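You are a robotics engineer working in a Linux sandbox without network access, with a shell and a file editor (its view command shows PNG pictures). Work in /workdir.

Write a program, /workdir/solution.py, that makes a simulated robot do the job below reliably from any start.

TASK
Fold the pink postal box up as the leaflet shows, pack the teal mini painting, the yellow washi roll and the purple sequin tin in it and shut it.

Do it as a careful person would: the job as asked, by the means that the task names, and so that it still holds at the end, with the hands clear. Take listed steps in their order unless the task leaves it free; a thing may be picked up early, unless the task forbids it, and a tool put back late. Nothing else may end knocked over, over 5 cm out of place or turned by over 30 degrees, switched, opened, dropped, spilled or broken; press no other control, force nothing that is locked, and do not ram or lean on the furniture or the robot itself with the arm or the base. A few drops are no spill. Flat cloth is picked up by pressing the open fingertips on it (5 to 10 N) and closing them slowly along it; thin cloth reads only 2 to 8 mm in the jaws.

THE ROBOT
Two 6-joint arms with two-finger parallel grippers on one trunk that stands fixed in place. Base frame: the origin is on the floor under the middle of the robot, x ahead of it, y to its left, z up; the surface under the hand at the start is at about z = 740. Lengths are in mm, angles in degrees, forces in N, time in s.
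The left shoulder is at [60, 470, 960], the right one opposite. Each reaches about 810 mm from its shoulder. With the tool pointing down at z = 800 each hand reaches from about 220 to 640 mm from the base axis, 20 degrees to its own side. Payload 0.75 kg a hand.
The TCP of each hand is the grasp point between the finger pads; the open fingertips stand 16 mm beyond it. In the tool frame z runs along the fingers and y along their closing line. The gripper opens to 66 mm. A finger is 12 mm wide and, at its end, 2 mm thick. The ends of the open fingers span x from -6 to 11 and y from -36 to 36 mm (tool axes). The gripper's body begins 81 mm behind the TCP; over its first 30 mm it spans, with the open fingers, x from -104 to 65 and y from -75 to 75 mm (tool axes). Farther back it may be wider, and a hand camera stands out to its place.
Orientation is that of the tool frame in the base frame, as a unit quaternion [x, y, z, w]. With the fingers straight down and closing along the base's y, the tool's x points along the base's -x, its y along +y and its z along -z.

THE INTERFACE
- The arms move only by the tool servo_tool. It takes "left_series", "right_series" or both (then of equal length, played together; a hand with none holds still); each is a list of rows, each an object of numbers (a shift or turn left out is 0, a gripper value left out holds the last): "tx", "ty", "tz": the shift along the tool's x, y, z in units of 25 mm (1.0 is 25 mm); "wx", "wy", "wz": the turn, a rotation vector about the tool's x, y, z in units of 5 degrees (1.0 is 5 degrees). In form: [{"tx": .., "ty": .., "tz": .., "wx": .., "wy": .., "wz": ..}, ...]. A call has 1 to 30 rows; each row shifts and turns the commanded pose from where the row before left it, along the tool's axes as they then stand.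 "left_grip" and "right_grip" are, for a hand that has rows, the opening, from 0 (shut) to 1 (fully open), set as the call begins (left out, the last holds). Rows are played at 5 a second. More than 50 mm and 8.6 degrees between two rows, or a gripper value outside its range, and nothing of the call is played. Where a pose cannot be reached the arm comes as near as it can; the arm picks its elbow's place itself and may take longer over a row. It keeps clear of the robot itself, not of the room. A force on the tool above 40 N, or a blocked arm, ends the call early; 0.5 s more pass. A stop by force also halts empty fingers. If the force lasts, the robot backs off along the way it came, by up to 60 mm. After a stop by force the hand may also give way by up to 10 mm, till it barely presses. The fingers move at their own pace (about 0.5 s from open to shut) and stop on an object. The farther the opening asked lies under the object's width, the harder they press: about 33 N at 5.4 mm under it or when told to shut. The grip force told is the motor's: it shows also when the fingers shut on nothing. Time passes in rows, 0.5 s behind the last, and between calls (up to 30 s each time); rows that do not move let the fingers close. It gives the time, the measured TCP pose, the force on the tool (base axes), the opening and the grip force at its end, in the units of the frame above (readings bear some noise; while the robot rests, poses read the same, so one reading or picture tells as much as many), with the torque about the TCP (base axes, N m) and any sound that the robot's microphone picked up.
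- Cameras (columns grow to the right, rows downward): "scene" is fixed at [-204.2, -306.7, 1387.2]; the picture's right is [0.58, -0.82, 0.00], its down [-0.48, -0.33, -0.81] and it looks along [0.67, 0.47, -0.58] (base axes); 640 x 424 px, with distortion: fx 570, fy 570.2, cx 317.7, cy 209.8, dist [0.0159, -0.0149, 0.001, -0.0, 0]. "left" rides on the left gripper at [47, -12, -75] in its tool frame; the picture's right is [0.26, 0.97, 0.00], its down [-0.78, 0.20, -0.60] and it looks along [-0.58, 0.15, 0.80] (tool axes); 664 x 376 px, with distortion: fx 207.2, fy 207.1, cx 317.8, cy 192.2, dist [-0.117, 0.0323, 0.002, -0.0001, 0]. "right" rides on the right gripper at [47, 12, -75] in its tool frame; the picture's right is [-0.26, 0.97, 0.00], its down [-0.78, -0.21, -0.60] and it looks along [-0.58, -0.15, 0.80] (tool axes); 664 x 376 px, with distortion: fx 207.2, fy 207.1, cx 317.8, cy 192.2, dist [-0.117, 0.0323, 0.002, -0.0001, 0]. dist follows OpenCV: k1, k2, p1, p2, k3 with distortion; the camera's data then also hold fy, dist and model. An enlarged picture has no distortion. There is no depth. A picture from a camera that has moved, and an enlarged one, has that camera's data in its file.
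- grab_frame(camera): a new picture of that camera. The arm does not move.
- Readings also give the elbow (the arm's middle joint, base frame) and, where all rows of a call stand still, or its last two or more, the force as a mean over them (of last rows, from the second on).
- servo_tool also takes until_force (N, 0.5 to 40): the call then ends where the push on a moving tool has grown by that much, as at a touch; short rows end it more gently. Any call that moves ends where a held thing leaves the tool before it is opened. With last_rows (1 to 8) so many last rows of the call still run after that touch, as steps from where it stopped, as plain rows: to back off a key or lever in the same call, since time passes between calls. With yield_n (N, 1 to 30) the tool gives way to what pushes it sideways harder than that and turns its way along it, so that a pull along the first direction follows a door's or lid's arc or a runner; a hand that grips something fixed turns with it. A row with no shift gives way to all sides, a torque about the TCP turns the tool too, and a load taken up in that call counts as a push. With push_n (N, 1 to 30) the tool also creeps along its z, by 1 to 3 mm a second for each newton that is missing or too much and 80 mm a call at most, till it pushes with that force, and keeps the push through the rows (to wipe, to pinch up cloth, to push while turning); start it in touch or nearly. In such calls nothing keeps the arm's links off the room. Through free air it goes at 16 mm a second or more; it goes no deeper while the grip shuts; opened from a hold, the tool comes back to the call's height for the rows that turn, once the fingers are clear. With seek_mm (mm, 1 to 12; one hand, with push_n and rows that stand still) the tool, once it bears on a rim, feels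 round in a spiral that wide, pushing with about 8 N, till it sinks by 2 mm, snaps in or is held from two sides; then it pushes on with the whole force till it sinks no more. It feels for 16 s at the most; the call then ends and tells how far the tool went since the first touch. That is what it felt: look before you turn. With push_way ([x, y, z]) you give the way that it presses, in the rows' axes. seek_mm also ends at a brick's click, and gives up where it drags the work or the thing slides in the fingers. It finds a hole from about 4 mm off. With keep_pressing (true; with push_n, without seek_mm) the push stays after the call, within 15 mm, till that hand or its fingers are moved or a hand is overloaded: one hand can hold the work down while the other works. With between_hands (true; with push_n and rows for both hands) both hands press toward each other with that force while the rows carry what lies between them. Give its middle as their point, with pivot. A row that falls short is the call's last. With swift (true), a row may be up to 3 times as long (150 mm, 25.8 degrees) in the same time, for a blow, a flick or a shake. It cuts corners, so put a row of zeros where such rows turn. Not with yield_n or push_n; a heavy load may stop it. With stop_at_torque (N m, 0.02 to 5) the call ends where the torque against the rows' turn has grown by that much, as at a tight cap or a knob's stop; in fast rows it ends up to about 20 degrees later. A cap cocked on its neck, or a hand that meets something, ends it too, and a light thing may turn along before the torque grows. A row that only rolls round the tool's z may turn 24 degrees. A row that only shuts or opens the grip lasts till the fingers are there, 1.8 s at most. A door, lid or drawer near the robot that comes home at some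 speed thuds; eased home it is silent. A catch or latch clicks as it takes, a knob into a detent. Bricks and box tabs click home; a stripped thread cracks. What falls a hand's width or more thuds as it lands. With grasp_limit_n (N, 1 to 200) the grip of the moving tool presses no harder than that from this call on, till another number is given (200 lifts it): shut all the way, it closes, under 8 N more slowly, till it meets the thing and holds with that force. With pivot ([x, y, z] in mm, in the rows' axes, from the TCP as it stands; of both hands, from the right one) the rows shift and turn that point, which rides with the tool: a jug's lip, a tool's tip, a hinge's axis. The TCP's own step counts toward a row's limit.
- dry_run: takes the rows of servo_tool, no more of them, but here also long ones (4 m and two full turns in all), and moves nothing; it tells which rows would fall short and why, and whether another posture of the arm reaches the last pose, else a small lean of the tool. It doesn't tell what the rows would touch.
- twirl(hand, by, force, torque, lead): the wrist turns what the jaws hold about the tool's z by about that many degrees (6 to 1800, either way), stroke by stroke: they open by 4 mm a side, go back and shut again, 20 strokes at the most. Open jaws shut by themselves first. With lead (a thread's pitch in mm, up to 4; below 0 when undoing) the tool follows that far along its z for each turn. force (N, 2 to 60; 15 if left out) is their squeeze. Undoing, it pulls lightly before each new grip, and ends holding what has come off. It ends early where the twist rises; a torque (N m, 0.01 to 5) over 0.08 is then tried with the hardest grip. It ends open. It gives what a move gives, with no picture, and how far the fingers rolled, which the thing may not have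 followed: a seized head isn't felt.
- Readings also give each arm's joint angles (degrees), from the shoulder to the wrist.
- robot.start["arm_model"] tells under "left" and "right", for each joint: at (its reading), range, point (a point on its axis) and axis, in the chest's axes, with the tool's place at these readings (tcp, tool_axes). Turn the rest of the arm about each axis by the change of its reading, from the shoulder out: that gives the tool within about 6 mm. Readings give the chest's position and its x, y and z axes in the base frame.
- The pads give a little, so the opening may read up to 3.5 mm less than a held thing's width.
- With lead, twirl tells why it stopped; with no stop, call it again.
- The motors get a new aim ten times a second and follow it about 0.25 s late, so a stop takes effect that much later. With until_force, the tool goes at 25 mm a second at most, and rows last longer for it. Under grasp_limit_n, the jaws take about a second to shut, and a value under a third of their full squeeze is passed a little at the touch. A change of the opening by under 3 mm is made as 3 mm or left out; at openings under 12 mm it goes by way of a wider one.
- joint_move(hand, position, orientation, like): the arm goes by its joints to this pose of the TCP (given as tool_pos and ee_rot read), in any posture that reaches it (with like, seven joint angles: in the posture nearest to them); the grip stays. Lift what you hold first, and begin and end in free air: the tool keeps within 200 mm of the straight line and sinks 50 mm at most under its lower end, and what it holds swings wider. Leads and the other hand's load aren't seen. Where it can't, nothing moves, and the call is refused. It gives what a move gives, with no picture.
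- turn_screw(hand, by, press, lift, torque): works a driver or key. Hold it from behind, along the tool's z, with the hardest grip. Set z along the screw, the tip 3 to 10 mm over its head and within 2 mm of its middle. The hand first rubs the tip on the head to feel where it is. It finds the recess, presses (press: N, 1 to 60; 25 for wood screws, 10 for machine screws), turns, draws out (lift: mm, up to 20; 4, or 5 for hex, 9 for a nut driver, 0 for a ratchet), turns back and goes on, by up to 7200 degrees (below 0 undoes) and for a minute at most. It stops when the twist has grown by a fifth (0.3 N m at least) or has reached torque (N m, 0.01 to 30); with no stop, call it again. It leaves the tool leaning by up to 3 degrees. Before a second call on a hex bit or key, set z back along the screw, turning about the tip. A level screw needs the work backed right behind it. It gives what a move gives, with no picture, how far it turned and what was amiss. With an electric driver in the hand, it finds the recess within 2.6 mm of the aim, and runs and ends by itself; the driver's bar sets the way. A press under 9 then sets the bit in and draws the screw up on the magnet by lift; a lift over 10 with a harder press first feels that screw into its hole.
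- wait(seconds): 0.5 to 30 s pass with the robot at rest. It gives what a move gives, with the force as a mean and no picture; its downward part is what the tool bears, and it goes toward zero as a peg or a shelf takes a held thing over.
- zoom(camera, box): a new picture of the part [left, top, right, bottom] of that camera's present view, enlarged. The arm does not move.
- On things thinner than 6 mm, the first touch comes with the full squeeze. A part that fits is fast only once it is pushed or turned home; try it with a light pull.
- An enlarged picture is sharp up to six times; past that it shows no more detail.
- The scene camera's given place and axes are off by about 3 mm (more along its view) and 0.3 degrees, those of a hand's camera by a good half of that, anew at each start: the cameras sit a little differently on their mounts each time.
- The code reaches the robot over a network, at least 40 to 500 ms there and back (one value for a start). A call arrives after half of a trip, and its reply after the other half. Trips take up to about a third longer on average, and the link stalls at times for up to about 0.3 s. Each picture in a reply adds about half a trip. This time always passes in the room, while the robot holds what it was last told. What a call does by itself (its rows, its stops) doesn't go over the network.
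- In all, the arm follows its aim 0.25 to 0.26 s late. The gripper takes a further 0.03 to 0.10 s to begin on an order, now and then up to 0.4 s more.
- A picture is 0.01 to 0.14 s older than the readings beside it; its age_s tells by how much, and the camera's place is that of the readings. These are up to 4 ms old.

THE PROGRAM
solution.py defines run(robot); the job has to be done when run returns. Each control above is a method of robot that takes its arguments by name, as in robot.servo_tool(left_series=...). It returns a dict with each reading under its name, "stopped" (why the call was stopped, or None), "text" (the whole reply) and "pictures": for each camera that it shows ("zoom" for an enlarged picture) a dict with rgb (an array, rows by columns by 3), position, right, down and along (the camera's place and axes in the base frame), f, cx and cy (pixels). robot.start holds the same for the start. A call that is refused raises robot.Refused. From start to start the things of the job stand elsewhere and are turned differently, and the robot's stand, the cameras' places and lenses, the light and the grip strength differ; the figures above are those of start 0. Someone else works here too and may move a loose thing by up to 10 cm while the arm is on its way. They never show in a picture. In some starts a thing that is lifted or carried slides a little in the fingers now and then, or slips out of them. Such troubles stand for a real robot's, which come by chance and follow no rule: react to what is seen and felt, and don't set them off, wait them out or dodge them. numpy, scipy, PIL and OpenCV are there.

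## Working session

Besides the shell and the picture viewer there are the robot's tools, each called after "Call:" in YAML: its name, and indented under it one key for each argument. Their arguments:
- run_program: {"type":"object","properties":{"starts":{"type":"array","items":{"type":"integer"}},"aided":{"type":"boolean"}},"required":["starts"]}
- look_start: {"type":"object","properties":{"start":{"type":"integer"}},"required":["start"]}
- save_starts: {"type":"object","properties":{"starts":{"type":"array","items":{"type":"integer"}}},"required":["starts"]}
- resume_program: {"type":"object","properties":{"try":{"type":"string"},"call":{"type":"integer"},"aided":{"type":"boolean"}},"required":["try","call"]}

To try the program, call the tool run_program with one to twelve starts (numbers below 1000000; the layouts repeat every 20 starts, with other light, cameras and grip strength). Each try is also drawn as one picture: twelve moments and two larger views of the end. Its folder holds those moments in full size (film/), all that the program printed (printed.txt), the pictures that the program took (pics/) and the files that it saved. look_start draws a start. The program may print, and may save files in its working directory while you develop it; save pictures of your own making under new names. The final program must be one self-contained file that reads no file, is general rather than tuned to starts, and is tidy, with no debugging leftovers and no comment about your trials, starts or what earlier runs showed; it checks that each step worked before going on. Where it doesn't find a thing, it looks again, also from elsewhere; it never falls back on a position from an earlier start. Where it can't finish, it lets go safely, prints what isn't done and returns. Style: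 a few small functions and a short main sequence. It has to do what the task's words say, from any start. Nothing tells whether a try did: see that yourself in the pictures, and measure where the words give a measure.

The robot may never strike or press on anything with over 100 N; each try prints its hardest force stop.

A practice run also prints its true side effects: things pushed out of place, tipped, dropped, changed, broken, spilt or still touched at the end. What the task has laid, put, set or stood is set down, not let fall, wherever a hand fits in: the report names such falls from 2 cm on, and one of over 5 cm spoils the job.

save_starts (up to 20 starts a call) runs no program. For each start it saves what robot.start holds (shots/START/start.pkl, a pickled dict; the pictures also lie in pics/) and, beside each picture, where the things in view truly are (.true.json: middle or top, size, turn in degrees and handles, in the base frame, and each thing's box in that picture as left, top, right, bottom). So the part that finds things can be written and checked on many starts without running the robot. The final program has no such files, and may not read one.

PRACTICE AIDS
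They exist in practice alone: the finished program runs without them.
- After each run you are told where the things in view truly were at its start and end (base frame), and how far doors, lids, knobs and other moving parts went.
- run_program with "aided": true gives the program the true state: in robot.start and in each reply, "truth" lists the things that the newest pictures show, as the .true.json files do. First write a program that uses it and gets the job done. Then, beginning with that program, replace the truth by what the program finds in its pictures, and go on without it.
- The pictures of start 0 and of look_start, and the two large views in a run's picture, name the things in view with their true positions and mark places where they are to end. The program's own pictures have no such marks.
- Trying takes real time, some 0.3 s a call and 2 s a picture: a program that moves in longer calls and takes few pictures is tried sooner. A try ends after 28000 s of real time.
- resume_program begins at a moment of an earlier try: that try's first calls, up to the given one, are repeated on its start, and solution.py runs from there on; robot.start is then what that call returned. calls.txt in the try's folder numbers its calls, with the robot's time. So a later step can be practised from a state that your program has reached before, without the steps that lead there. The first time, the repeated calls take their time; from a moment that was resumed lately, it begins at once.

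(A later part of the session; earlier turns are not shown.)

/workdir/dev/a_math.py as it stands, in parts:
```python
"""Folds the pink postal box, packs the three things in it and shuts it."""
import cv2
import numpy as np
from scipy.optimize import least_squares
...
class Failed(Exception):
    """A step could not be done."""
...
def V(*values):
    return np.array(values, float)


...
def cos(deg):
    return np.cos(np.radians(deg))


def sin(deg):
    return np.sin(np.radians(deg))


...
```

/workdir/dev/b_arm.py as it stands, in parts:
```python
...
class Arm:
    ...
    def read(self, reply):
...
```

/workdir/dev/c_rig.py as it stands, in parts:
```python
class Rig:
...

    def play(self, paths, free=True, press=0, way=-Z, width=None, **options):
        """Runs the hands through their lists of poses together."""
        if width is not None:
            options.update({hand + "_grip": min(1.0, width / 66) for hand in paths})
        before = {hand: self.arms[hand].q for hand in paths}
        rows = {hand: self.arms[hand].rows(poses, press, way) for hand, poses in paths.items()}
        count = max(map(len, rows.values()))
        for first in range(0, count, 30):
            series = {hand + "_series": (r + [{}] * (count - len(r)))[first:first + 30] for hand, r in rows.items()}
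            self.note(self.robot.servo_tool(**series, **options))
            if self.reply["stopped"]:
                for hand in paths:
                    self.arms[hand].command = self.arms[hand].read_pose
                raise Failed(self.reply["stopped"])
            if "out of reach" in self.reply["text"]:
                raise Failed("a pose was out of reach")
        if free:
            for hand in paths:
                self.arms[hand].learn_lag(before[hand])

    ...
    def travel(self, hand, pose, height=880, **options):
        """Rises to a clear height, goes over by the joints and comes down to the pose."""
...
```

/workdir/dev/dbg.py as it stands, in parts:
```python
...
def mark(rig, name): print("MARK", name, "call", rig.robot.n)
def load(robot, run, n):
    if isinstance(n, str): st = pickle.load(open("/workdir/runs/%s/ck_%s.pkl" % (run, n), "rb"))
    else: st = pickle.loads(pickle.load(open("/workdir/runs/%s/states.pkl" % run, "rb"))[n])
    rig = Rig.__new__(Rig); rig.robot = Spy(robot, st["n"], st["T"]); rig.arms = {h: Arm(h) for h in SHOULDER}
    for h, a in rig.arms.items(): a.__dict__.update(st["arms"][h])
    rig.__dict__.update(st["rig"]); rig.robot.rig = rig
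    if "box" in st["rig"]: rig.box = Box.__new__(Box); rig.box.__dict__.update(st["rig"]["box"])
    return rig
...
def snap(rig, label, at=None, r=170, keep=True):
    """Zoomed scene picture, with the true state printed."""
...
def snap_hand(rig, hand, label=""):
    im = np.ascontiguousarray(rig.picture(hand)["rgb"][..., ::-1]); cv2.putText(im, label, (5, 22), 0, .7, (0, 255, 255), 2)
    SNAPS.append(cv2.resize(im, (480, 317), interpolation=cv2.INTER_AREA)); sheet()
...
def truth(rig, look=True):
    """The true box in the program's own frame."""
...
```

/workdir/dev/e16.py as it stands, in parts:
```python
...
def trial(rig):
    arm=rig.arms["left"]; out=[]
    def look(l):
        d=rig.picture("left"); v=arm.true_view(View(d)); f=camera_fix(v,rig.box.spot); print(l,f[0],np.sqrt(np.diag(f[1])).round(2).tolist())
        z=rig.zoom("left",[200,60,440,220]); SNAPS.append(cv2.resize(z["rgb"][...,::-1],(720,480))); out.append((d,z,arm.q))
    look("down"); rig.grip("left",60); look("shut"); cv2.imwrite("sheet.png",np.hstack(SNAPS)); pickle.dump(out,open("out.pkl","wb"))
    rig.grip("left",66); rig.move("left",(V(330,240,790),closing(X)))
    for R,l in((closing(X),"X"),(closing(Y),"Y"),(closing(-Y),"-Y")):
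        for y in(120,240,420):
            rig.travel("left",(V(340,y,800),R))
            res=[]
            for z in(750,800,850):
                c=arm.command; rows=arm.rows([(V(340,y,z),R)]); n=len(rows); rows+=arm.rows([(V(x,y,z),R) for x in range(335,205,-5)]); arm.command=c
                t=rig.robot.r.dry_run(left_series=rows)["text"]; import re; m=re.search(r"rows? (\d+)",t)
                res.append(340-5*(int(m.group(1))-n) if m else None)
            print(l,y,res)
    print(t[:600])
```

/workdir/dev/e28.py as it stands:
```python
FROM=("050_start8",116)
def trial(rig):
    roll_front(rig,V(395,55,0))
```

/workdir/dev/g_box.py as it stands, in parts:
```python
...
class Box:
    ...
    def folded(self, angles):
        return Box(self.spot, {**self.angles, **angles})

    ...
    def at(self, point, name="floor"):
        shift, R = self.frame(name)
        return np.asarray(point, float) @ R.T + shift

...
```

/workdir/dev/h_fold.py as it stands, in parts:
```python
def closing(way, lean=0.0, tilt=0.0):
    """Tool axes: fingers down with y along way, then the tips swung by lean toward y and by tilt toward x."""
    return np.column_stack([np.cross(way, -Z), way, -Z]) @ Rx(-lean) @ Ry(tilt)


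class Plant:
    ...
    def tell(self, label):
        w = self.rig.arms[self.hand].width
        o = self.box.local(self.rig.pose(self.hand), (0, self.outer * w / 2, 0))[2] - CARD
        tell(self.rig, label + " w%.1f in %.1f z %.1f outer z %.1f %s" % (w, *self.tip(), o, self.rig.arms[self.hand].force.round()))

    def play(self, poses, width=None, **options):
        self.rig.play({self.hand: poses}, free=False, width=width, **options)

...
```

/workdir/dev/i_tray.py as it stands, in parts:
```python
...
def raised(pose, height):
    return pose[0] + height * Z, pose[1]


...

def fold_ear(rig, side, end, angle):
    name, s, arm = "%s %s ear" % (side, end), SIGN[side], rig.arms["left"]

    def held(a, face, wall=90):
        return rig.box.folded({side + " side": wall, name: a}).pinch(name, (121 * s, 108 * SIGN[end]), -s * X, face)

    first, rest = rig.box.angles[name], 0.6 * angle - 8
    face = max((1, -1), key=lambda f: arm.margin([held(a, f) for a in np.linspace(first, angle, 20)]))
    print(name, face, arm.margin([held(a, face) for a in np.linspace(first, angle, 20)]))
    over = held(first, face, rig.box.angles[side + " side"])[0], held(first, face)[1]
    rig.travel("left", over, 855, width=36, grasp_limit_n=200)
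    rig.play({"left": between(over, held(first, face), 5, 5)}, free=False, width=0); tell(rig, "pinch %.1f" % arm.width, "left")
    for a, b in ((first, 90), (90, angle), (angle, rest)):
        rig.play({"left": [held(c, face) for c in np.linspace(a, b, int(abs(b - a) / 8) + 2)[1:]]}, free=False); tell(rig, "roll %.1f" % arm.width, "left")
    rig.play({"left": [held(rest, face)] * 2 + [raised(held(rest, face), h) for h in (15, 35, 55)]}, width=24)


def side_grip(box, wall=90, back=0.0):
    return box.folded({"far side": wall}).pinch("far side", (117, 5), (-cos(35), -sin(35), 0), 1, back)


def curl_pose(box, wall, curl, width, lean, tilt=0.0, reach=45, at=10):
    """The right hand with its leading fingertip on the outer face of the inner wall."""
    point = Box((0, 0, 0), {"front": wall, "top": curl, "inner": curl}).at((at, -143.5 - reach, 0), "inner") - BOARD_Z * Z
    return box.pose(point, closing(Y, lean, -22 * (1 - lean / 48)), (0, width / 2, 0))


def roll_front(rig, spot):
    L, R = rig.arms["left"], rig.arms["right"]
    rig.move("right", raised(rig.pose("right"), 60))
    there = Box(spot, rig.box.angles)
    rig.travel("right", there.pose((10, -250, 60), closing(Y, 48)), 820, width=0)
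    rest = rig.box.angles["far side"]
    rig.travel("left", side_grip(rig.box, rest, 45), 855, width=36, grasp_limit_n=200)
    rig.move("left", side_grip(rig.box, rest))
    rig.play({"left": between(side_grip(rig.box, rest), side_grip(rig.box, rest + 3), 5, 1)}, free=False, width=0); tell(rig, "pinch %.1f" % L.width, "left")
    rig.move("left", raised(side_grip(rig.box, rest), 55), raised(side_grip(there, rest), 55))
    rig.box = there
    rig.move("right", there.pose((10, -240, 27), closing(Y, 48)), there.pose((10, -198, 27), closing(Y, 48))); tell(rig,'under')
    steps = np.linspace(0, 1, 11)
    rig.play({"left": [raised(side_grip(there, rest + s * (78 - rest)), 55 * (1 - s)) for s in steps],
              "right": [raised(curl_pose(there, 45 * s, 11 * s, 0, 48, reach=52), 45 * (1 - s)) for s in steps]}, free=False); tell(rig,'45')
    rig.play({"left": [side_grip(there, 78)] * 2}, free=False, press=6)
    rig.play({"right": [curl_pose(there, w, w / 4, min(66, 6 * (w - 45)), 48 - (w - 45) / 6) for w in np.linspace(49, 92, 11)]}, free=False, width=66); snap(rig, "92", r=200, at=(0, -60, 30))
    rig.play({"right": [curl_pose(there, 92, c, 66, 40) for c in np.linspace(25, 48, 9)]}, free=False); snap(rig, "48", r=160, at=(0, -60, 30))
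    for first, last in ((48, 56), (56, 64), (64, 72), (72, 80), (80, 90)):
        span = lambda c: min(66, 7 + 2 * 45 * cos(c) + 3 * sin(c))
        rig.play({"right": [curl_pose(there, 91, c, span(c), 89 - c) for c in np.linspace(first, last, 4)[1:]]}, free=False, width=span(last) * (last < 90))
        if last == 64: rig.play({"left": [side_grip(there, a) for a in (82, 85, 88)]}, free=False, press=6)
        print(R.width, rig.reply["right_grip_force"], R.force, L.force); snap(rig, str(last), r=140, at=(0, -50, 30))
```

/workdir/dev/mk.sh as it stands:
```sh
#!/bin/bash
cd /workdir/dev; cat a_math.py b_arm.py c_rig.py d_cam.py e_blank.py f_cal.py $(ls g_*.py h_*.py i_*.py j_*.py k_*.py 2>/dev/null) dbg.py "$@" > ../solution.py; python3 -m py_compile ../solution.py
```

Call:
resume_program:
  try: "050_start8"
  call: 116
  aided: true

```text
start 8: the program ran to its end; ended at 272 s after 24 calls; force stops 1, the hardest at 42 N; side effects: order box roll is still touched; order box inner is still touched; order box right side is still touched; picture: runs/052_start8/film.png
truly, at the start (base frame, mm): pink postal box middle [405.0, 254.0, 749.0], turned 0.0 degrees; teal mini painting middle [356.0, -155.0, 756.0], turned -39.0 degrees; pink postal box inside top [405.0, 256.0, 751.0], turned 0.0 degrees; yellow washi roll middle [383.0, -64.0, 756.0], turned -38.0 degrees; purple sequin tin middle [522.0, -116.0, 756.0], turned -164.0 degrees; pink postal box left side middle [299.0, 254.0, 749.0], turned to -0.0 degrees (shut 90.0, open 0.0); parcel project board middle [390.0, 261.0, 744.0], turned -90.0 degrees; pink postal box left front ear middle [300.0, 161.0, 749.0], turned to -0.0 degrees (shut 90.0, open 0.0); pink postal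 box front wall middle [406.0, 153.0, 749.0], turned to -0.0 degrees (shut 90.0, open 0.0); pink postal box wall top middle [406.0, 114.0, 749.0], turned to 0.0 degrees (shut 90.0, open 0.0); pink postal box inner wall middle [407.0, 76.0, 749.0], turned to 0.0 degrees (shut 90.0, open 0.0); pink postal box left back ear middle [298.0, 346.0, 749.0], turned to 0.0 degrees (shut 90.0, open 0.0); pink postal box back wall middle [405.0, 356.0, 749.0], turned to -0.0 degrees (shut 90.0, open 0.0); pink postal box right side middle [512.0, 255.0, 749.0], turned to -0.0 degrees (shut 90.0, open 0.0); pink postal box right front ear middle [513.0, 163.0, 749.0], turned to -0.0 degrees (shut 90.0, open 0.0); pink postal box right back ear middle [511.0, 348.0, 749.0], turned to 0.0 degrees (shut 90.0, open 0.0)
truly, at the end (base frame, mm): pink postal box middle [393.0, 65.0, 749.0], turned 0.0 degrees; teal mini painting middle [355.0, -155.0, 756.0], turned -39.0 degrees; pink postal box inside top [393.0, 67.0, 751.0], turned 0.0 degrees; yellow washi roll middle [383.0, -64.0, 756.0], turned -38.0 degrees; purple sequin tin middle [522.0, -116.0, 756.0], turned -164.0 degrees; pink postal box wall top middle [393.0, 13.0, 820.0], turned to 66.0 degrees (shut 90.0, open 0.0); pink postal box right side middle [471.0, 66.0, 784.0], turned to 78.9 degrees (shut 90.0, open 0.0); pink postal box inner wall middle [393.0, 50.0, 822.0], turned to 13.1 degrees (shut 90.0, open 0.0); pink postal box front wall middle [393.0, 4.0, 784.0], turned to 98.5 degrees (shut 90.0, open 0.0); pink postal box right front ear middle [458.0, 29.0, 786.0], turned to 152.8 degrees (shut 90.0, open 0.0); pink postal box right back ear middle [442.0, 132.0, 789.0], turned to 83.3 degrees (shut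 90.0, open 0.0); pink postal box left front ear middle [324.0, 26.0, 789.0], turned to 142.1 degrees (shut 90.0, open 0.0); pink postal box left side middle [308.0, 65.0, 782.0], turned to 66.9 degrees (shut 90.0, open 0.0); pink postal box back wall middle [393.0, 167.0, 749.0], turned to 0.0 degrees (shut 90.0, open 0.0); pink postal box left back ear middle [334.0, 132.0, 793.0], turned to 82.5 degrees (shut 90.0, open 0.0); pink postal box right lid wing middle [484.0, 267.0, 750.0], turned to 1.4 degrees (shut 90.0, open 0.0)
truly, parts that move: pink postal box left side turns from 90 (shut) to 0 (open) degrees: -0 at the start, -0 to 66.9 on the way, 66.9 at the end; pink postal box left front ear turns from 90 (shut) to 0 (open) degrees: -0 at the start, -0 to 142.2 on the way, 142.1 at the end; pink postal box front wall turns from 90 (shut) to 0 (open) degrees: -0 at the start, -0.9 to 98.8 on the way, 98.5 at the end; pink postal box wall top turns from 90 (shut) to 0 (open) degrees: 0 at the start, 0 to 66.1 on the way, 66 at the end; pink postal box inner wall turns from 90 (shut) to 0 (open) degrees: 0 at the start, 0 to 24.9 on the way, 13.1 at the end; pink postal box left back ear turns from 90 (shut) to 0 (open) degrees: 0 at the start, 0 to 82.8 on the way, 82.5 at the end; pink postal box back wall turns from 90 (shut) to 0 (open) degrees: -0 at the start, -1.7 to 0.3 on the way, 0 at the end; pink postal box right side turns from 90 (shut) to 0 (open) degrees: -0 at the start, -0 to 79 on the way, 78.9 at the end
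[122] pinch 1.7 | 405 264 750 y0 t0 | Ln=66 Rf=73 efn=73 eff=74 ebn=83 ebf=83 [84.2  5.9 43.8] [17. -0. -1.]
[124] under | 399 63 784 y-1 t16 | Ln=66 Rf=55 efn=73 eff=74 ebn=83 ebf=83
[125] 45 | 395 62 751 y-2 t1 | Ln=66 Rf=77 efn=73 eff=75 ebn=83 ebf=83 F=46 T=10 I=9 B=-2
[128] 92 | 395 62 749 y-2 t0 | Ln=62 Rf=77 efn=106 eff=117 ebn=83 ebf=83 F=95 T=18 I=14
[130] 48 | 395 62 749 y-2 t0 | Ln=63 Rf=77 efn=127 eff=130 ebn=83 ebf=83 F=97 T=55 I=14
60.2 0.6 [-11.7 -17.2  17. ] [11.1 -1.9 13.7]
[132] 56 | 395 62 749 y-2 t0 | Ln=65 Rf=77 efn=136 eff=140 ebn=83 ebf=83 F=99 T=57 I=19
50.7 6.6 [-8.1 -9.1 16.9] [24.9 -7.   1.4]
[135] 64 | 393 65 749 y0 t0 | Ln=65 Rf=78 efn=137 eff=151 ebn=83 ebf=83 F=98 T=54 I=25
40.9 12.1 [-12.4 -16.4  21.8] [19.6 -4.8  2.7]
[137] 72 | 393 65 749 y0 t0 | Ln=66 Rf=79 efn=140 eff=155 ebn=83 ebf=83 F=99 T=56 I=24
30.0 14.7 [-14.  -18.9  25.4] [18.7 -3.9  1.4]
[139] 80 | 393 65 749 y0 t0 | Ln=66 Rf=79 efn=142 eff=155 ebn=83 ebf=83 F=99 T=60 I=21
  File "solution.py", line 770, in roll_front
    rig.play({"right": [curl_pose(there, 91, c, span(c), 89 - c) for c in np.linspace(first, last, 4)[1:]]}, free=False, width=span(last) * (last < 90))
    ~~~~~~~~^^^^^^^^^^^^^^^^^^^^^^^^^^^^^^^^^^^^^^^^^^^^^^^^^^^^^^^^^^^^^^^^^^^^^^^^^^^^^^^^^^^^^^^^^^^^^^^^^^^^^^^^^^^^^^^^^^^^^^^^^^^^^^^^^^^^^^^^^^^^
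  File "solution.py", line 854, in play_saved
    STATES[self.robot.n] = state_of(self); return _play(self, *a, **k)
                                                  ~~~~~^^^^^^^^^^^^^^^
  File "solution.py", line 283, in play
    raise Failed(self.reply["stopped"])
<run_path>.Failed: stopped in row 3 (right hand): the force on the tool passed its limit at 42 N (the readings are from after the stop); the commanded pose is now the measured one

END call 140 real 52 s
```

View /workdir/runs/052_start8/sheet.png

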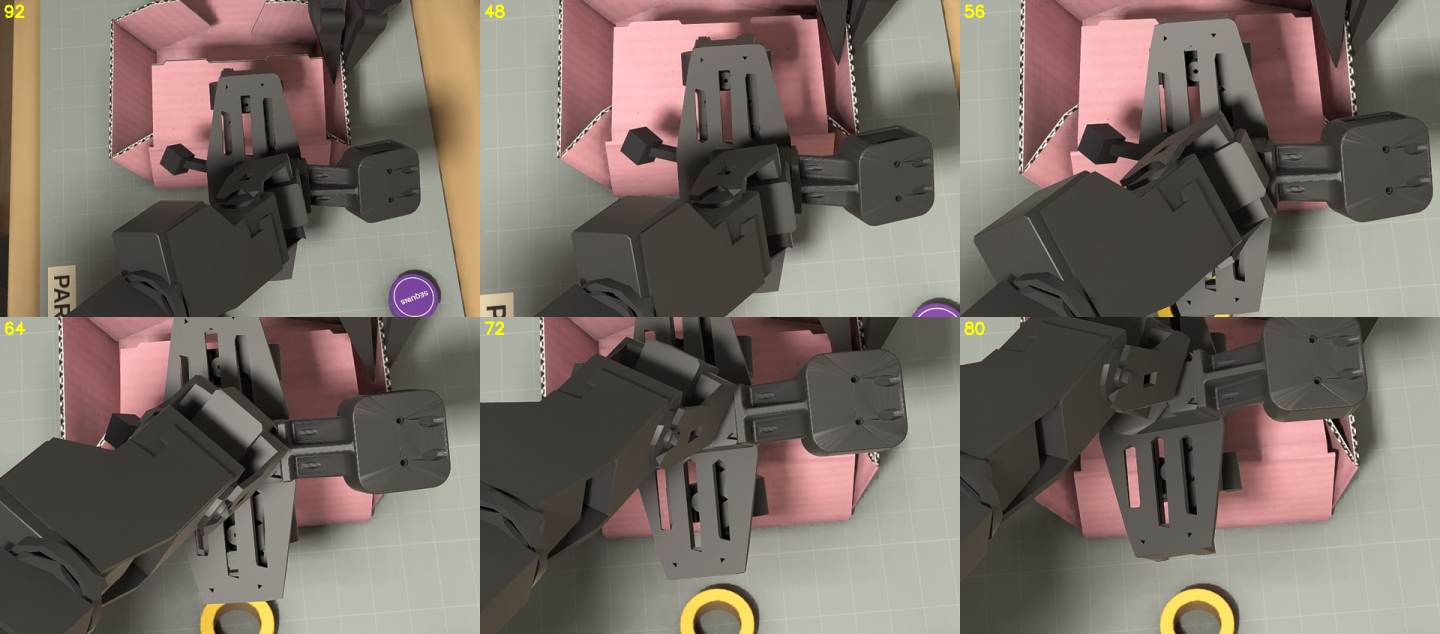

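```bash
cd /workdir; python3 - <<'E'
import pickle
s=pickle.loads(pickle.load(open('runs/052_start8/states.pkl','rb'))[130]); print(s['rig']['shift3'])
E
```

```text
[ 0.76030411 -2.45879289  0.0439092 ]
```

```bash
cd /workdir/dev; python3 - <<'E'
s=open('i_tray.py').read()
a=s.index('''              "right": [raised(curl_pose(there, 45 * s''')
s=s[:a]+'''              "right": [raised(curl_pose(there, 40 * s, 16 * s, 0, 48, reach=52), 30 * (1 - s)) for s in steps]}, free=False); tell(rig,'45')
    rig.play({"left": [side_grip(there, 78)] * 2}, free=False, press=6)
    there = rig.box = truth(rig); mark(rig, "curl")
    curl_front(rig)


def curl_front(rig):
    L, R, there = rig.arms["left"], rig.arms["right"], rig.box
    rig.play({"right": [curl_pose(there, w, w * 0.4, min(66, 7 * (w - 40)), 48) for w in np.linspace(43, 70, 10)]}, free=False, width=66); tell(rig, "70")
    for a, b in ((30, 40), (42, 52)):
        rig.play({"right": [curl_pose(there, 70 + (c - 28) / 2.4, c, 66, 48) for c in np.linspace(a, b, 5)]}, free=False); tell(rig, str(b))
    for first, last in ((52, 60), (60, 68), (68, 76), (76, 83), (83, 90)):
        span = lambda c: min(66, 7 + 2 * 45 * cos(c) + 3 * sin(c))
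        wall = lambda c: 80 + (c - 52) * 10 / 38
        rig.play({"right": [curl_pose(there, wall(c), c, span(c), 180 - wall(c) - c) for c in np.linspace(first, last, 4)[1:]]}, free=False, width=span(last) * (last < 90))
        if last == 60: rig.play({"left": [side_grip(there, a) for a in (82, 85, 88)]}, free=False, press=6)
        print(R.width, rig.reply["right_grip_force"], R.force, L.force); snap(rig, str(last), r=140, at=(0, -50, 30))
    snap_hand(rig, "left")
'''
open('i_tray.py','w').write(s)
E
./mk.sh e28.py
```

```text
(no output)
```

Call:
resume_program:
  try: "050_start8"
  call: 116
  aided: true

```text
start 8: the program ran to its end; ended at 268 s after 18 calls; force stops 1, the hardest at 42 N; side effects: order box front is still touched; order box inner is still touched; order box right side is still touched; picture: runs/053_start8/film.png
truly, at the start (base frame, mm): pink postal box middle [405.0, 254.0, 749.0], turned 0.0 degrees; teal mini painting middle [356.0, -155.0, 756.0], turned -39.0 degrees; pink postal box inside top [405.0, 256.0, 751.0], turned 0.0 degrees; yellow washi roll middle [383.0, -64.0, 756.0], turned -38.0 degrees; purple sequin tin middle [522.0, -116.0, 756.0], turned -164.0 degrees; pink postal box left side middle [299.0, 254.0, 749.0], turned to -0.0 degrees (shut 90.0, open 0.0); parcel project board middle [390.0, 261.0, 744.0], turned -90.0 degrees; pink postal box left front ear middle [300.0, 161.0, 749.0], turned to -0.0 degrees (shut 90.0, open 0.0); pink postal box front wall middle [406.0, 153.0, 749.0], turned to -0.0 degrees (shut 90.0, open 0.0); pink postal box wall top middle [406.0, 114.0, 749.0], turned to 0.0 degrees (shut 90.0, open 0.0); pink postal box inner wall middle [407.0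, 76.0, 749.0], turned to 0.0 degrees (shut 90.0, open 0.0); pink postal box left back ear middle [298.0, 346.0, 749.0], turned to 0.0 degrees (shut 90.0, open 0.0); pink postal box back wall middle [405.0, 356.0, 749.0], turned to -0.0 degrees (shut 90.0, open 0.0); pink postal box right side middle [512.0, 255.0, 749.0], turned to -0.0 degrees (shut 90.0, open 0.0); pink postal box right front ear middle [513.0, 163.0, 749.0], turned to -0.0 degrees (shut 90.0, open 0.0); pink postal box right back ear middle [511.0, 348.0, 749.0], turned to 0.0 degrees (shut 90.0, open 0.0)
truly, at the end (base frame, mm): pink postal box middle [396.0, 66.0, 749.0], turned -2.0 degrees; teal mini painting middle [356.0, -155.0, 756.0], turned -39.0 degrees; pink postal box inside top [396.0, 68.0, 751.0], turned -2.0 degrees; yellow washi roll middle [383.0, -64.0, 756.0], turned -38.0 degrees; purple sequin tin middle [522.0, -116.0, 756.0], turned -164.0 degrees; pink postal box wall top middle [393.0, 8.0, 821.0], turned to 60.6 degrees (shut 90.0, open 0.0); pink postal box right side middle [471.0, 64.0, 784.0], turned to 83.5 degrees (shut 90.0, open 0.0); pink postal box inner wall middle [395.0, 45.0, 828.0], turned to 15.0 degrees (shut 90.0, open 0.0); pink postal box front wall middle [393.0, 2.0, 785.0], turned to 94.4 degrees (shut 90.0, open 0.0); pink postal box right front ear middle [453.0, 25.0, 786.0], turned to 146.1 degrees (shut 90.0, open 0.0); pink postal box right back ear middle [444.0, 131.0, 787.0], turned to 83.3 degrees (shut 90.0, open 0.0); pink postal box left front ear middle [327.0, 24.0, 791.0], turned to 128.8 degrees (shut 90.0, open 0.0); pink postal box left side middle [308.0, 69.0, 781.0], turned to 63.3 degrees (shut 90.0, open 0.0); pink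 postal box back wall middle [399.0, 168.0, 749.0], turned to 0.0 degrees (shut 90.0, open 0.0); pink postal box left back ear middle [337.0, 135.0, 794.0], turned to 82.6 degrees (shut 90.0, open 0.0); pink postal box right lid wing middle [494.0, 264.0, 750.0], turned to 1.4 degrees (shut 90.0, open 0.0)
truly, parts that move: pink postal box left side turns from 90 (shut) to 0 (open) degrees: -0 at the start, -0 to 66.6 on the way, 63.3 at the end; pink postal box left front ear turns from 90 (shut) to 0 (open) degrees: -0 at the start, -0 to 128.9 on the way, 128.8 at the end; pink postal box front wall turns from 90 (shut) to 0 (open) degrees: -0 at the start, -0.9 to 96 on the way, 94.4 at the end; pink postal box wall top turns from 90 (shut) to 0 (open) degrees: 0 at the start, 0 to 60.6 on the way, 60.6 at the end; pink postal box inner wall turns from 90 (shut) to 0 (open) degrees: 0 at the start, 0 to 16.9 on the way, 15 at the end; pink postal box left back ear turns from 90 (shut) to 0 (open) degrees: 0 at the start, 0 to 82.8 on the way, 82.6 at the end; pink postal box back wall turns from 90 (shut) to 0 (open) degrees: -0 at the start, -1.8 to 0.3 on the way, 0 at the end; pink postal box right side turns from 90 (shut) to 0 (open) degrees: -0 at the start, -0 to 83.6 on the way, 83.5 at the end
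[122] pinch 1.7 | 404 264 750 y0 t0 | Ln=66 Rf=73 efn=73 eff=74 ebn=83 ebf=83 [83.7  6.2 44.4] [18.  0. -2.]
[124] under | 399 63 784 y-1 t15 | Ln=66 Rf=56 efn=73 eff=74 ebn=83 ebf=83
[125] 45 | 395 64 752 y-2 t2 | Ln=66 Rf=77 efn=73 eff=75 ebn=83 ebf=83 F=46 T=10 I=9 B=-2
MARK curl call 127
[128] 70 | 396 63 749 y-2 t0 | Ln=62 Rf=77 efn=88 eff=89 ebn=83 ebf=83 F=88 T=7 I=6
[129] 40 | 396 63 749 y-2 t0 | Ln=62 Rf=77 efn=105 eff=116 ebn=83 ebf=83 F=95 T=19 I=13
[130] 52 | 396 63 749 y-2 t0 | Ln=62 Rf=77 efn=122 eff=122 ebn=83 ebf=83 F=96 T=52 I=13
55.1 0.3 [-4.5 -8.5  4.3] [ 21.9 -11.4   1.7]
[133] 60 | 395 65 749 y-2 t0 | Ln=63 Rf=83 efn=126 eff=144 ebn=83 ebf=83 F=95 T=56 I=16
  File "solution.py", line 778, in curl_front
    rig.play({"right": [curl_pose(there, wall(c), c, span(c), 180 - wall(c) - c) for c in np.linspace(first, last, 4)[1:]]}, free=False, width=span(last) * (last < 90))
    ~~~~~~~~^^^^^^^^^^^^^^^^^^^^^^^^^^^^^^^^^^^^^^^^^^^^^^^^^^^^^^^^^^^^^^^^^^^^^^^^^^^^^^^^^^^^^^^^^^^^^^^^^^^^^^^^^^^^^^^^^^^^^^^^^^^^^^^^^^^^^^^^^^^^^^^^^^^^^^^^^^^^
  File "solution.py", line 863, in play_saved
    STATES[self.robot.n] = state_of(self); return _play(self, *a, **k)
                                                  ~~~~~^^^^^^^^^^^^^^^
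  File "solution.py", line 283, in play
    raise Failed(self.reply["stopped"])
<run_path>.Failed: stopped in row 3 (right hand): the force on the tool passed its limit at 42 N (the readings are from after the stop); the commanded pose is now the measured one

END call 134 real 38 s
```

```bash
cd /workdir/dev; cat > e29.py <<'E'
FROM=("050_start8",87)
def trial(rig):
    box=rig.box
    for side,s,Ns in (("far side",1,(0,4,10,18)),("near side",-1,(0,4))):
        def P(a,r=58):
            return box.folded({side:a}).at((s*(71.5+r),-20,0),side), closing(X,-s*10)
        rig.travel("left",P(50),855,width=0)
        rig.play({"left":[P(a) for a in np.linspace(55,140,18)]},free=False); tell(rig,"140","left")
        for N in Ns:
            rig.play({"left":[P(a) for a in (143,146,148,148)]},free=False,press=N); tell(rig,"N%d"%N,"left")
        if s<0: rig.robot.wait(seconds=20); tell(rig,"wait")
        rig.play({"left":[P(a) for a in np.linspace(145,70,14)]+[raised(P(65),40)]},free=False); tell(rig,"rest")
        rig.robot.wait(seconds=20); tell(rig,"wait")
E
./mk.sh e29.py
```

```text
(no output)
```

Call:
resume_program:
  try: "050_start8"
  call: 87
  aided: true

```text
start 8: the program ran to its end; ended at 264 s after 15 calls; force stops 0; side effects: order box inner is still touched; picture: runs/054_start8/film.png
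truly, at the start (base frame, mm): pink postal box middle [405.0, 254.0, 749.0], turned 0.0 degrees; teal mini painting middle [356.0, -155.0, 756.0], turned -39.0 degrees; pink postal box inside top [405.0, 256.0, 751.0], turned 0.0 degrees; yellow washi roll middle [383.0, -64.0, 756.0], turned -38.0 degrees; purple sequin tin middle [522.0, -116.0, 756.0], turned -164.0 degrees; pink postal box left side middle [299.0, 254.0, 749.0], turned to -0.0 degrees (shut 90.0, open 0.0); parcel project board middle [390.0, 261.0, 744.0], turned -90.0 degrees; pink postal box left front ear middle [300.0, 161.0, 749.0], turned to -0.0 degrees (shut 90.0, open 0.0); pink postal box front wall middle [406.0, 153.0, 749.0], turned to -0.0 degrees (shut 90.0, open 0.0); pink postal box wall top middle [406.0, 114.0, 749.0], turned to 0.0 degrees (shut 90.0, open 0.0); pink postal box inner wall middle [407.0, 76.0, 749.0], turned to 0.0 degrees (shut 90.0, open 0.0); pink postal box left back ear middle [298.0, 346.0, 749.0], turned to 0.0 degrees (shut 90.0, open 0.0); pink postal box back wall middle [405.0, 356.0, 749.0], turned to -0.0 degrees (shut 90.0, open 0.0); pink postal box right side middle [512.0, 255.0, 749.0], turned to -0.0 degrees (shut 90.0, open 0.0); pink postal box right front ear middle [513.0, 163.0, 749.0], turned to -0.0 degrees (shut 90.0, open 0.0); pink postal box right back ear middle [511.0, 348.0, 749.0], turned to 0.0 degrees (shut 90.0, open 0.0)
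truly, at the end (base frame, mm): pink postal box middle [404.0, 265.0, 749.0], turned 0.0 degrees; teal mini painting middle [356.0, -155.0, 756.0], turned -39.0 degrees; pink postal box inside top [404.0, 266.0, 751.0], turned 0.0 degrees; yellow washi roll middle [383.0, -64.0, 756.0], turned -38.0 degrees; purple sequin tin middle [522.0, -116.0, 756.0], turned -164.0 degrees; pink postal box inner wall middle [404.0, 86.0, 749.0], turned to 0.1 degrees (shut 90.0, open 0.0); pink postal box wall top middle [404.0, 124.0, 749.0], turned to -0.1 degrees (shut 90.0, open 0.0); pink postal box left side middle [331.0, 265.0, 785.0], turned to 87.7 degrees (shut 90.0, open 0.0); pink postal box front wall middle [404.0, 163.0, 749.0], turned to -0.0 degrees (shut 90.0, open 0.0); pink postal box left front ear middle [325.0, 172.0, 784.0], turned to -11.5 degrees (shut 90.0, open 0.0); pink postal box right front ear middle [484.0, 172.0, 784.0], turned to -9.6 degrees (shut 90.0, open 0.0); pink postal box left back ear middle [325.0, 357.0, 784.0], turned to -11.6 degrees (shut 90.0, open 0.0); parcel project board middle [390.0, 261.0, 744.0], turned -90.0 degrees; pink postal box back wall middle [404.0, 366.0, 749.0], turned to -0.0 degrees (shut 90.0, open 0.0); pink postal box right side middle [479.0, 265.0, 784.0], turned to 84.8 degrees (shut 90.0, open 0.0); pink postal box right back ear middle [483.0, 357.0, 784.0], turned to -9.6 degrees (shut 90.0, open 0.0)
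truly, parts that move: pink postal box left side turns from 90 (shut) to 0 (open) degrees: -0 at the start, -0 to 147 on the way, 87.7 at the end; pink postal box left front ear turns from 90 (shut) to 0 (open) degrees: -0 at the start, -24.7 to 0.2 on the way, -11.5 at the end; pink postal box front wall turns from 90 (shut) to 0 (open) degrees: -0 at the start, -0 to -0 on the way, -0 at the end; pink postal box wall top turns from 90 (shut) to 0 (open) degrees: 0 at the start, -0.1 to 0 on the way, -0.1 at the end; pink postal box inner wall turns from 90 (shut) to 0 (open) degrees: 0 at the start, 0 to 0.1 on the way, 0.1 at the end; pink postal box left back ear turns from 90 (shut) to 0 (open) degrees: 0 at the start, -25 to 0.1 on the way, -11.6 at the end; pink postal box back wall turns from 90 (shut) to 0 (open) degrees: -0 at the start, -0 to -0 on the way, -0 at the end; pink postal box right side turns from 90 (shut) to 0 (open) degrees: -0 at the start, -0 to 148.5 on the way, 84.8 at the end
[89] 140 | 404 265 749 y0 t0 | Ln=66 Rf=136 eff=-2 ebf=-2 [ 31.9 -18.2  39.9] [19. -7. -2.]
[90] N0 | 404 265 749 y0 t0 | Ln=66 Rf=140 eff=-6 ebf=-7 [ 29.2 -17.8  36.9] [13. -4.  9.]
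[91] N4 | 404 265 749 y0 t0 | Ln=66 Rf=142 eff=-11 ebf=-11 [ 27.9 -17.7  35.7] [12. -3. 10.]
[92] N10 | 404 265 749 y0 t0 | Ln=66 Rf=145 eff=-17 ebf=-17 [ 25.9 -18.   33.1] [14. -5. 15.]
[93] N18 | 404 265 749 y0 t0 | Ln=66 Rf=148 eff=-25 ebf=-25 [ 24.4 -17.7  30.6] [12. -5. 22.]
[94] rest | 403 265 749 y0 t0 | Ln=66 Rf=85 eff=-10 ebf=-10
[95] wait | 403 265 749 y0 t0 | Ln=66 Rf=85 eff=-10 ebf=-10
[97] 140 | 403 265 749 y0 t0 | Ln=138 Rf=85 efn=-2 eff=-10 ebn=-2 ebf=-10 [-32.2 -19.9  40.1] [-14.   6.   8.]
[98] N0 | 404 265 749 y0 t0 | Ln=143 Rf=85 efn=-11 eff=-10 ebn=-11 ebf=-10 [-28.  -19.9  35.8] [-19.   9.  15.]
[99] N4 | 404 265 749 y0 t0 | Ln=146 Rf=85 efn=-19 eff=-10 ebn=-19 ebf=-10 [-26.5 -20.   33.9] [-7.  0. 14.]
[100] wait | 404 265 749 y0 t0 | Ln=147 Rf=85 efn=-25 eff=-10 ebn=-25 ebf=-10
[101] rest | 404 265 749 y0 t0 | Ln=88 Rf=85 efn=-12 eff=-10 ebn=-12 ebf=-10
[102] wait | 404 265 749 y0 t0 | Ln=88 Rf=85 efn=-12 eff=-10 ebn=-12 ebf=-10
END call 102 real 119 s
```

```bash
cd /workdir/dev; python3 - <<'E'
s=open('i_tray.py').read()
s=s.replace("def fold_ear(rig, side, end, angle):","def fold_ear(rig, side, end, angle, hold):").replace("0.6 * angle - 8","0.6 * angle - 6")
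s=s.replace("""tell(rig, "roll %.1f" % arm.width, "left")
""","""
        if b == angle: rig.robot.wait(seconds=hold); tell(rig, "top")
""").replace("""free=False); 
""","free=False)\n").replace("""width=0); tell(rig, "pinch %.1f" % arm.width, "left")""","width=0)")
s=s.replace("rest + s * (78 - rest)","rest + s * (88 - rest)").replace("side_grip(there, 78)","side_grip(there, 88)")
s=s.replace("""        if last == 60: rig.play({"left": [side_grip(there, a) for a in (82, 85, 88)]}, free=False, press=6)\n""","")
s=s.replace("curl_pose(there, 40 * s, 16 * s, 0, 48, reach=52)","curl_pose(there, 45 * s, 9 * s, 0, 48, reach=55)")
a=s.index("""    rig.play({"right": [curl_pose(there, w, w * 0.4""")
s=s[:a]+'''    rig.play({"right": [curl_pose(there, w, 10, min(66, 7 * (w - 45)), 48, reach=57) for w in np.linspace(48, 84, 10)]}, free=False, width=66); tell(rig, "84")
    for a, b in ((12, 30), (32, 52)):
        rig.play({"right": [curl_pose(there, 87, c, 66, 48 - (c - 10) / 6, reach=57 - (c - 10) / 4) for c in np.linspace(a, b, 8)]}, free=False); tell(rig, str(b))
    for first, last in ((52, 60), (60, 68), (68, 76), (76, 83), (83, 90)):
        span = lambda c: min(66, 7 + 2 * 47 * cos(c) + 3 * sin(c))
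        wall = lambda c: 87 + (c - 52) * 3 / 38
        rig.play({"right": [curl_pose(there, wall(c), c, span(c), 180 - wall(c) - c, reach=47) for c in np.linspace(first, last, 4)[1:]]}, free=False, width=span(last) * (last < 90))
        print(R.width, rig.reply["right_grip_force"], R.force, L.force); tell(rig, str(last))
    snap_hand(rig, "left"); snap_hand(rig, "right")
'''
open('i_tray.py','w').write(s)
E
cat > e28.py <<'E'
FROM=("054_start8",102)
def trial(rig):
    rig.box=truth(rig)
    for side,end,a,t in (("near","front",150,1),("far","front",150,4),("far","back",160,15),("near","back",160,30)):
        fold_ear(rig,side,end,a,t); rig.box=truth(rig)
    tell(rig,"ears"); mark(rig,"ears")
    roll_front(rig,V(395,55,0))
E
./mk.sh e28.py
```

```text
(no output)
```

Call:
resume_program:
  try: "054_start8"
  call: 102
  aided: true

```text
start 8: the program ran to its end; ended at 416 s after 49 calls; force stops 1, the hardest at 40 N; side effects: order box front is still touched; order box inner is still touched; order box right side is still touched; picture: runs/055_start8/film.png
truly, at the start (base frame, mm): pink postal box middle [405.0, 254.0, 749.0], turned 0.0 degrees; teal mini painting middle [356.0, -155.0, 756.0], turned -39.0 degrees; pink postal box inside top [405.0, 256.0, 751.0], turned 0.0 degrees; yellow washi roll middle [383.0, -64.0, 756.0], turned -38.0 degrees; purple sequin tin middle [522.0, -116.0, 756.0], turned -164.0 degrees; pink postal box left side middle [299.0, 254.0, 749.0], turned to -0.0 degrees (shut 90.0, open 0.0); parcel project board middle [390.0, 261.0, 744.0], turned -90.0 degrees; pink postal box left front ear middle [300.0, 161.0, 749.0], turned to -0.0 degrees (shut 90.0, open 0.0); pink postal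 box front wall middle [406.0, 153.0, 749.0], turned to -0.0 degrees (shut 90.0, open 0.0); pink postal box wall top middle [406.0, 114.0, 749.0], turned to 0.0 degrees (shut 90.0, open 0.0); pink postal box inner wall middle [407.0, 76.0, 749.0], turned to 0.0 degrees (shut 90.0, open 0.0); pink postal box left back ear middle [298.0, 346.0, 749.0], turned to 0.0 degrees (shut 90.0, open 0.0); pink postal box back wall middle [405.0, 356.0, 749.0], turned to -0.0 degrees (shut 90.0, open 0.0); pink postal box right side middle [512.0, 255.0, 749.0], turned to -0.0 degrees (shut 90.0, open 0.0); pink postal box right front ear middle [513.0, 163.0, 749.0], turned to -0.0 degrees (shut 90.0, open 0.0); pink postal box right back ear middle [511.0, 348.0, 749.0], turned to 0.0 degrees (shut 90.0, open 0.0)
truly, at the end (base frame, mm): pink postal box middle [397.0, 64.0, 749.0], turned -2.0 degrees; teal mini painting middle [356.0, -155.0, 756.0], turned -39.0 degrees; pink postal box inside top [397.0, 65.0, 751.0], turned -2.0 degrees; yellow washi roll middle [383.0, -64.0, 756.0], turned -38.0 degrees; purple sequin tin middle [522.0, -116.0, 756.0], turned -164.0 degrees; pink postal box wall top middle [395.0, -3.0, 820.0], turned to 82.2 degrees (shut 90.0, open 0.0); pink postal box right side middle [469.0, 61.0, 785.0], turned to 88.0 degrees (shut 90.0, open 0.0); pink postal box inner wall middle [396.0, 35.0, 815.0], turned to 19.4 degrees (shut 90.0, open 0.0); pink postal box front wall middle [395.0, -5.0, 785.0], turned to 87.5 degrees (shut 90.0, open 0.0); pink postal box right back ear middle [442.0, 125.0, 785.0], turned to 90.1 degrees (shut 90.0, open 0.0); pink postal box left front ear middle [352.0, 3.0, 785.0], turned to 92.3 degrees (shut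 90.0, open 0.0); pink postal box left side middle [324.0, 66.0, 785.0], turned to 88.2 degrees (shut 90.0, open 0.0); pink postal box back wall middle [400.0, 165.0, 749.0], turned to 0.0 degrees (shut 90.0, open 0.0); pink postal box left back ear middle [355.0, 128.0, 785.0], turned to 89.9 degrees (shut 90.0, open 0.0); pink postal box right lid wing middle [494.0, 262.0, 750.0], turned to 1.3 degrees (shut 90.0, open 0.0); pink postal box lid middle [402.0, 262.0, 749.0], turned to -0.0 degrees (shut 90.0, open 0.0)
truly, parts that move: pink postal box left side turns from 90 (shut) to 0 (open) degrees: -0 at the start, -0 to 147 on the way, 88.2 at the end; pink postal box left front ear turns from 90 (shut) to 0 (open) degrees: -0 at the start, -24.7 to 149.1 on the way, 92.3 at the end; pink postal box front wall turns from 90 (shut) to 0 (open) degrees: -0 at the start, -2.4 to 90.4 on the way, 87.5 at the end; pink postal box wall top turns from 90 (shut) to 0 (open) degrees: 0 at the start, -0.1 to 82.2 on the way, 82.2 at the end; pink postal box inner wall turns from 90 (shut) to 0 (open) degrees: 0 at the start, 0 to 19.4 on the way, 19.4 at the end; pink postal box left back ear turns from 90 (shut) to 0 (open) degrees: 0 at the start, -25 to 158.5 on the way, 89.9 at the end; pink postal box back wall turns from 90 (shut) to 0 (open) degrees: -0 at the start, -1.6 to 0.9 on the way, 0 at the end; pink postal box right side turns from 90 (shut) to 0 (open) degrees: -0 at the start, -0 to 148.5 on the way, 88 at the end
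near front ear 1 42.95267272097441
[108] top | 404 265 749 y0 t0 | Ln=90 Rf=85 efn=149 eff=-10 ebn=-12 ebf=-10
far front ear 1 26.08778435735779
[116] top | 404 264 749 y0 t0 | Ln=88 Rf=91 efn=81 eff=151 ebn=-12 ebf=-10
far back ear -1 40.55911004277014
[124] top | 404 264 750 y0 t0 | Ln=88 Rf=90 efn=81 eff=84 ebn=-12 ebf=160
near back ear -1 43.806571578832774
[132] top | 405 264 750 y0 t0 | Ln=90 Rf=86 efn=81 eff=84 ebn=158 ebf=90
[135] ears | 405 264 749 y0 t0 | Ln=89 Rf=86 efn=81 eff=84 ebn=90 ebf=90
MARK ears call 135
[141] pinch 1.7 | 406 264 750 y0 t0 | Ln=89 Rf=88 efn=81 eff=84 ebn=90 ebf=90 [72.7  4.9 45.6] [15. -2.  0.]
[143] under | 399 64 784 y-1 t15 | Ln=88 Rf=72 efn=81 eff=84 ebn=90 ebf=90 B=-2
[144] 45 | 396 59 751 y-1 t1 | Ln=85 Rf=88 efn=82 eff=85 ebn=90 ebf=90 F=45 T=10 I=9
MARK curl call 146
[147] 84 | 395 60 749 y-1 t0 | Ln=83 Rf=88 efn=89 eff=89 ebn=90 ebf=90 F=87 T=8 I=7
[148] 30 | 395 60 749 y-1 t0 | Ln=84 Rf=88 efn=93 eff=90 ebn=90 ebf=90 F=90 T=35 I=14
[149] 52 | 395 60 749 y-1 t0 | Ln=86 Rf=88 efn=98 eff=92 ebn=90 ebf=90 F=90 T=75 I=14
57.6 3.8 [-14.1 -23.2  17.2] [-3.7  5.9 14.4]
[150] 60 | 395 61 749 y-1 t0 | Ln=88 Rf=88 efn=94 eff=90 ebn=90 ebf=90 F=88 T=80 I=15
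  File "solution.py", line 779, in curl_front
    rig.play({"right": [curl_pose(there, wall(c), c, span(c), 180 - wall(c) - c, reach=47) for c in np.linspace(first, last, 4)[1:]]}, free=False, width=span(last) * (last < 90))
    ~~~~~~~~^^^^^^^^^^^^^^^^^^^^^^^^^^^^^^^^^^^^^^^^^^^^^^^^^^^^^^^^^^^^^^^^^^^^^^^^^^^^^^^^^^^^^^^^^^^^^^^^^^^^^^^^^^^^^^^^^^^^^^^^^^^^^^^^^^^^^^^^^^^^^^^^^^^^^^^^^^^^^^^^^^^^^^
  File "solution.py", line 863, in play_saved
    STATES[self.robot.n] = state_of(self); return _play(self, *a, **k)
                                                  ~~~~~^^^^^^^^^^^^^^^
  File "solution.py", line 283, in play
    raise Failed(self.reply["stopped"])
<run_path>.Failed: stopped in row 3 (right hand): the force on the tool passed its limit at 40 N (the readings are from after the stop); the commanded pose is now the measured one

END call 151 real 300 s
```

```bash
cd /workdir/dev; sed -i 's/(117, 5), (-cos(35), -sin(35), 0)/(120, 29), (-cos(32), -sin(32), 0)/' i_tray.py; cat > e28.py <<'E'
FROM=("055_start8",135)
def trial(rig):
    roll_front(rig,V(395,55,0))
E
./mk.sh e28.py
```

```text
(no output)
```

Call:
resume_program:
  try: "055_start8"
  call: 135
  aided: true

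```text
start 8: the program ran to its end; ended at 415 s after 16 calls; force stops 0; side effects: order box front is still touched; order box inner is still touched; order box right side is still touched; picture: runs/056_start8/film.png
truly, at the start (base frame, mm): pink postal box middle [405.0, 254.0, 749.0], turned 0.0 degrees; teal mini painting middle [356.0, -155.0, 756.0], turned -39.0 degrees; pink postal box inside top [405.0, 256.0, 751.0], turned 0.0 degrees; yellow washi roll middle [383.0, -64.0, 756.0], turned -38.0 degrees; purple sequin tin middle [522.0, -116.0, 756.0], turned -164.0 degrees; pink postal box left side middle [299.0, 254.0, 749.0], turned to -0.0 degrees (shut 90.0, open 0.0); parcel project board middle [390.0, 261.0, 744.0], turned -90.0 degrees; pink postal box left front ear middle [300.0, 161.0, 749.0], turned to -0.0 degrees (shut 90.0, open 0.0); pink postal box front wall middle [406.0, 153.0, 749.0], turned to -0.0 degrees (shut 90.0, open 0.0); pink postal box wall top middle [406.0, 114.0, 749.0], turned to 0.0 degrees (shut 90.0, open 0.0); pink postal box inner wall middle [407.0, 76.0, 749.0], turned to 0.0 degrees (shut 90.0, open 0.0); pink postal box left back ear middle [298.0, 346.0, 749.0], turned to 0.0 degrees (shut 90.0, open 0.0); pink postal box back wall middle [405.0, 356.0, 749.0], turned to -0.0 degrees (shut 90.0, open 0.0); pink postal box right side middle [512.0, 255.0, 749.0], turned to -0.0 degrees (shut 90.0, open 0.0); pink postal box right front ear middle [513.0, 163.0, 749.0], turned to -0.0 degrees (shut 90.0, open 0.0); pink postal box right back ear middle [511.0, 348.0, 749.0], turned to 0.0 degrees (shut 90.0, open 0.0)
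truly, at the end (base frame, mm): pink postal box middle [395.0, 59.0, 749.0], turned -2.0 degrees; teal mini painting middle [356.0, -156.0, 756.0], turned -39.0 degrees; pink postal box inside top [395.0, 61.0, 751.0], turned -2.0 degrees; yellow washi roll middle [383.0, -64.0, 756.0], turned -38.0 degrees; purple sequin tin middle [522.0, -116.0, 756.0], turned -164.0 degrees; pink postal box wall top middle [393.0, -4.0, 821.0], turned to 69.1 degrees (shut 90.0, open 0.0); pink postal box front wall middle [393.0, -7.0, 785.0], turned to 90.4 degrees (shut 90.0, open 0.0); pink postal box inner wall middle [394.0, 26.0, 800.0], turned to 60.4 degrees (shut 90.0, open 0.0); pink postal box right front ear middle [436.0, -4.0, 786.0], turned to 91.8 degrees (shut 90.0, open 0.0); pink postal box right back ear middle [440.0, 121.0, 786.0], turned to 90.1 degrees (shut 90.0, open 0.0); pink postal box right side middle [467.0, 57.0, 785.0], turned to 87.9 degrees (shut 90.0, open 0.0); pink postal box left side middle [321.0, 61.0, 785.0], turned to 87.1 degrees (shut 90.0, open 0.0); pink postal box back wall middle [397.0, 161.0, 749.0], turned to 0.0 degrees (shut 90.0, open 0.0); pink postal box left back ear middle [353.0, 124.0, 786.0], turned to 89.9 degrees (shut 90.0, open 0.0); pink postal box right lid wing middle [492.0, 258.0, 750.0], turned to 1.3 degrees (shut 90.0, open 0.0); pink postal box lid middle [400.0, 257.0, 749.0], turned to -0.0 degrees (shut 90.0, open 0.0)
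truly, parts that move: pink postal box left side turns from 90 (shut) to 0 (open) degrees: -0 at the start, -0 to 90.4 on the way, 87.1 at the end; pink postal box left front ear turns from 90 (shut) to 0 (open) degrees: -0 at the start, -11.9 to 149.1 on the way, 93.6 at the end; pink postal box front wall turns from 90 (shut) to 0 (open) degrees: -0 at the start, -2.4 to 90.4 on the way, 90.4 at the end; pink postal box wall top turns from 90 (shut) to 0 (open) degrees: 0 at the start, -0.1 to 72.5 on the way, 69.1 at the end; pink postal box inner wall turns from 90 (shut) to 0 (open) degrees: 0 at the start, 0 to 60.4 on the way, 60.4 at the end; pink postal box left back ear turns from 90 (shut) to 0 (open) degrees: 0 at the start, -11.6 to 158.5 on the way, 89.9 at the end; pink postal box back wall turns from 90 (shut) to 0 (open) degrees: -0 at the start, -1.5 to 0.9 on the way, 0 at the end; pink postal box right side turns from 90 (shut) to 0 (open) degrees: -0 at the start, -0 to 91.1 on the way, 87.9 at the end
[141] pinch 1.7 | 406 264 750 y-1 t0 | Ln=89 Rf=88 efn=81 eff=84 ebn=90 ebf=90 [73.2 29.6 49.6] [13.  0. -0.]
[143] under | 400 62 784 y-1 t16 | Ln=88 Rf=70 efn=81 eff=84 ebn=90 ebf=90
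[144] 45 | 394 58 750 y-1 t0 | Ln=85 Rf=88 efn=82 eff=85 ebn=90 ebf=90 F=46 T=10 I=9
MARK curl call 146
[147] 84 | 394 58 749 y-1 t0 | Ln=83 Rf=88 efn=89 eff=89 ebn=90 ebf=90 F=87 T=8 I=7
[148] 30 | 394 58 749 y-1 t0 | Ln=83 Rf=88 efn=93 eff=90 ebn=90 ebf=90 F=90 T=36 I=14
[149] 52 | 394 58 749 y-1 t0 | Ln=86 Rf=88 efn=98 eff=92 ebn=90 ebf=90 F=90 T=72 I=16
56.0 2.0 [ -9.3 -15.4   7.2] [ 0.3  2.2 13.7]
[150] 60 | 394 58 749 y-1 t0 | Ln=86 Rf=88 efn=96 eff=92 ebn=90 ebf=90 F=90 T=65 I=45
  File "solution.py", line 779, in curl_front
    rig.play({"right": [curl_pose(there, wall(c), c, span(c), 180 - wall(c) - c, reach=47) for c in np.linspace(first, last, 4)[1:]]}, free=False, width=span(last) * (last < 90))
    ~~~~~~~~^^^^^^^^^^^^^^^^^^^^^^^^^^^^^^^^^^^^^^^^^^^^^^^^^^^^^^^^^^^^^^^^^^^^^^^^^^^^^^^^^^^^^^^^^^^^^^^^^^^^^^^^^^^^^^^^^^^^^^^^^^^^^^^^^^^^^^^^^^^^^^^^^^^^^^^^^^^^^^^^^^^^^^
  File "solution.py", line 863, in play_saved
    STATES[self.robot.n] = state_of(self); return _play(self, *a, **k)
                                                  ~~~~~^^^^^^^^^^^^^^^
  File "solution.py", line 283, in play
    raise Failed(self.reply["stopped"])
<run_path>.Failed: stopped in row 3 (right hand): the held thing left the tool; the commanded pose is now the measured one

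END call 151 real 209 s
```

```bash
cd /workdir/dev; python3 - <<'E'
s=open('c_rig.py').read()
s=s.replace('''    def play(self, paths, free=True, press=0, way=-Z, width=None, **options):
        """Runs the hands through their lists of poses together."""
''','''    def play(self, paths, free=True, press=0, way=-Z, width=None, slips=3, **options):
        """Runs the hands through their lists of poses together, and goes on where the jaws lose their load."""
''')
s=s.replace('''                raise Failed(self.reply["stopped"])
''','''                if "left the tool" not in self.reply["stopped"] or not slips:
                    raise Failed(self.reply["stopped"])
                done = (first + int(re.search(r"\\d+", self.reply["stopped"] + " 1").group()) - 1) / count
                rest = {hand: poses[int(done * len(poses)):] for hand, poses in paths.items()}
                return self.play(rest, False, np.ravel(press)[int(done * np.size(press)):], way, None, slips - 1, **options)
''')
open('c_rig.py','w').write(s)
s=open('a_math.py').read()
s=s.replace("import cv2\n","import re\n\nimport cv2\n",1)
open('a_math.py','w').write(s)
E
./mk.sh e28.py
```

```text
(no output)
```

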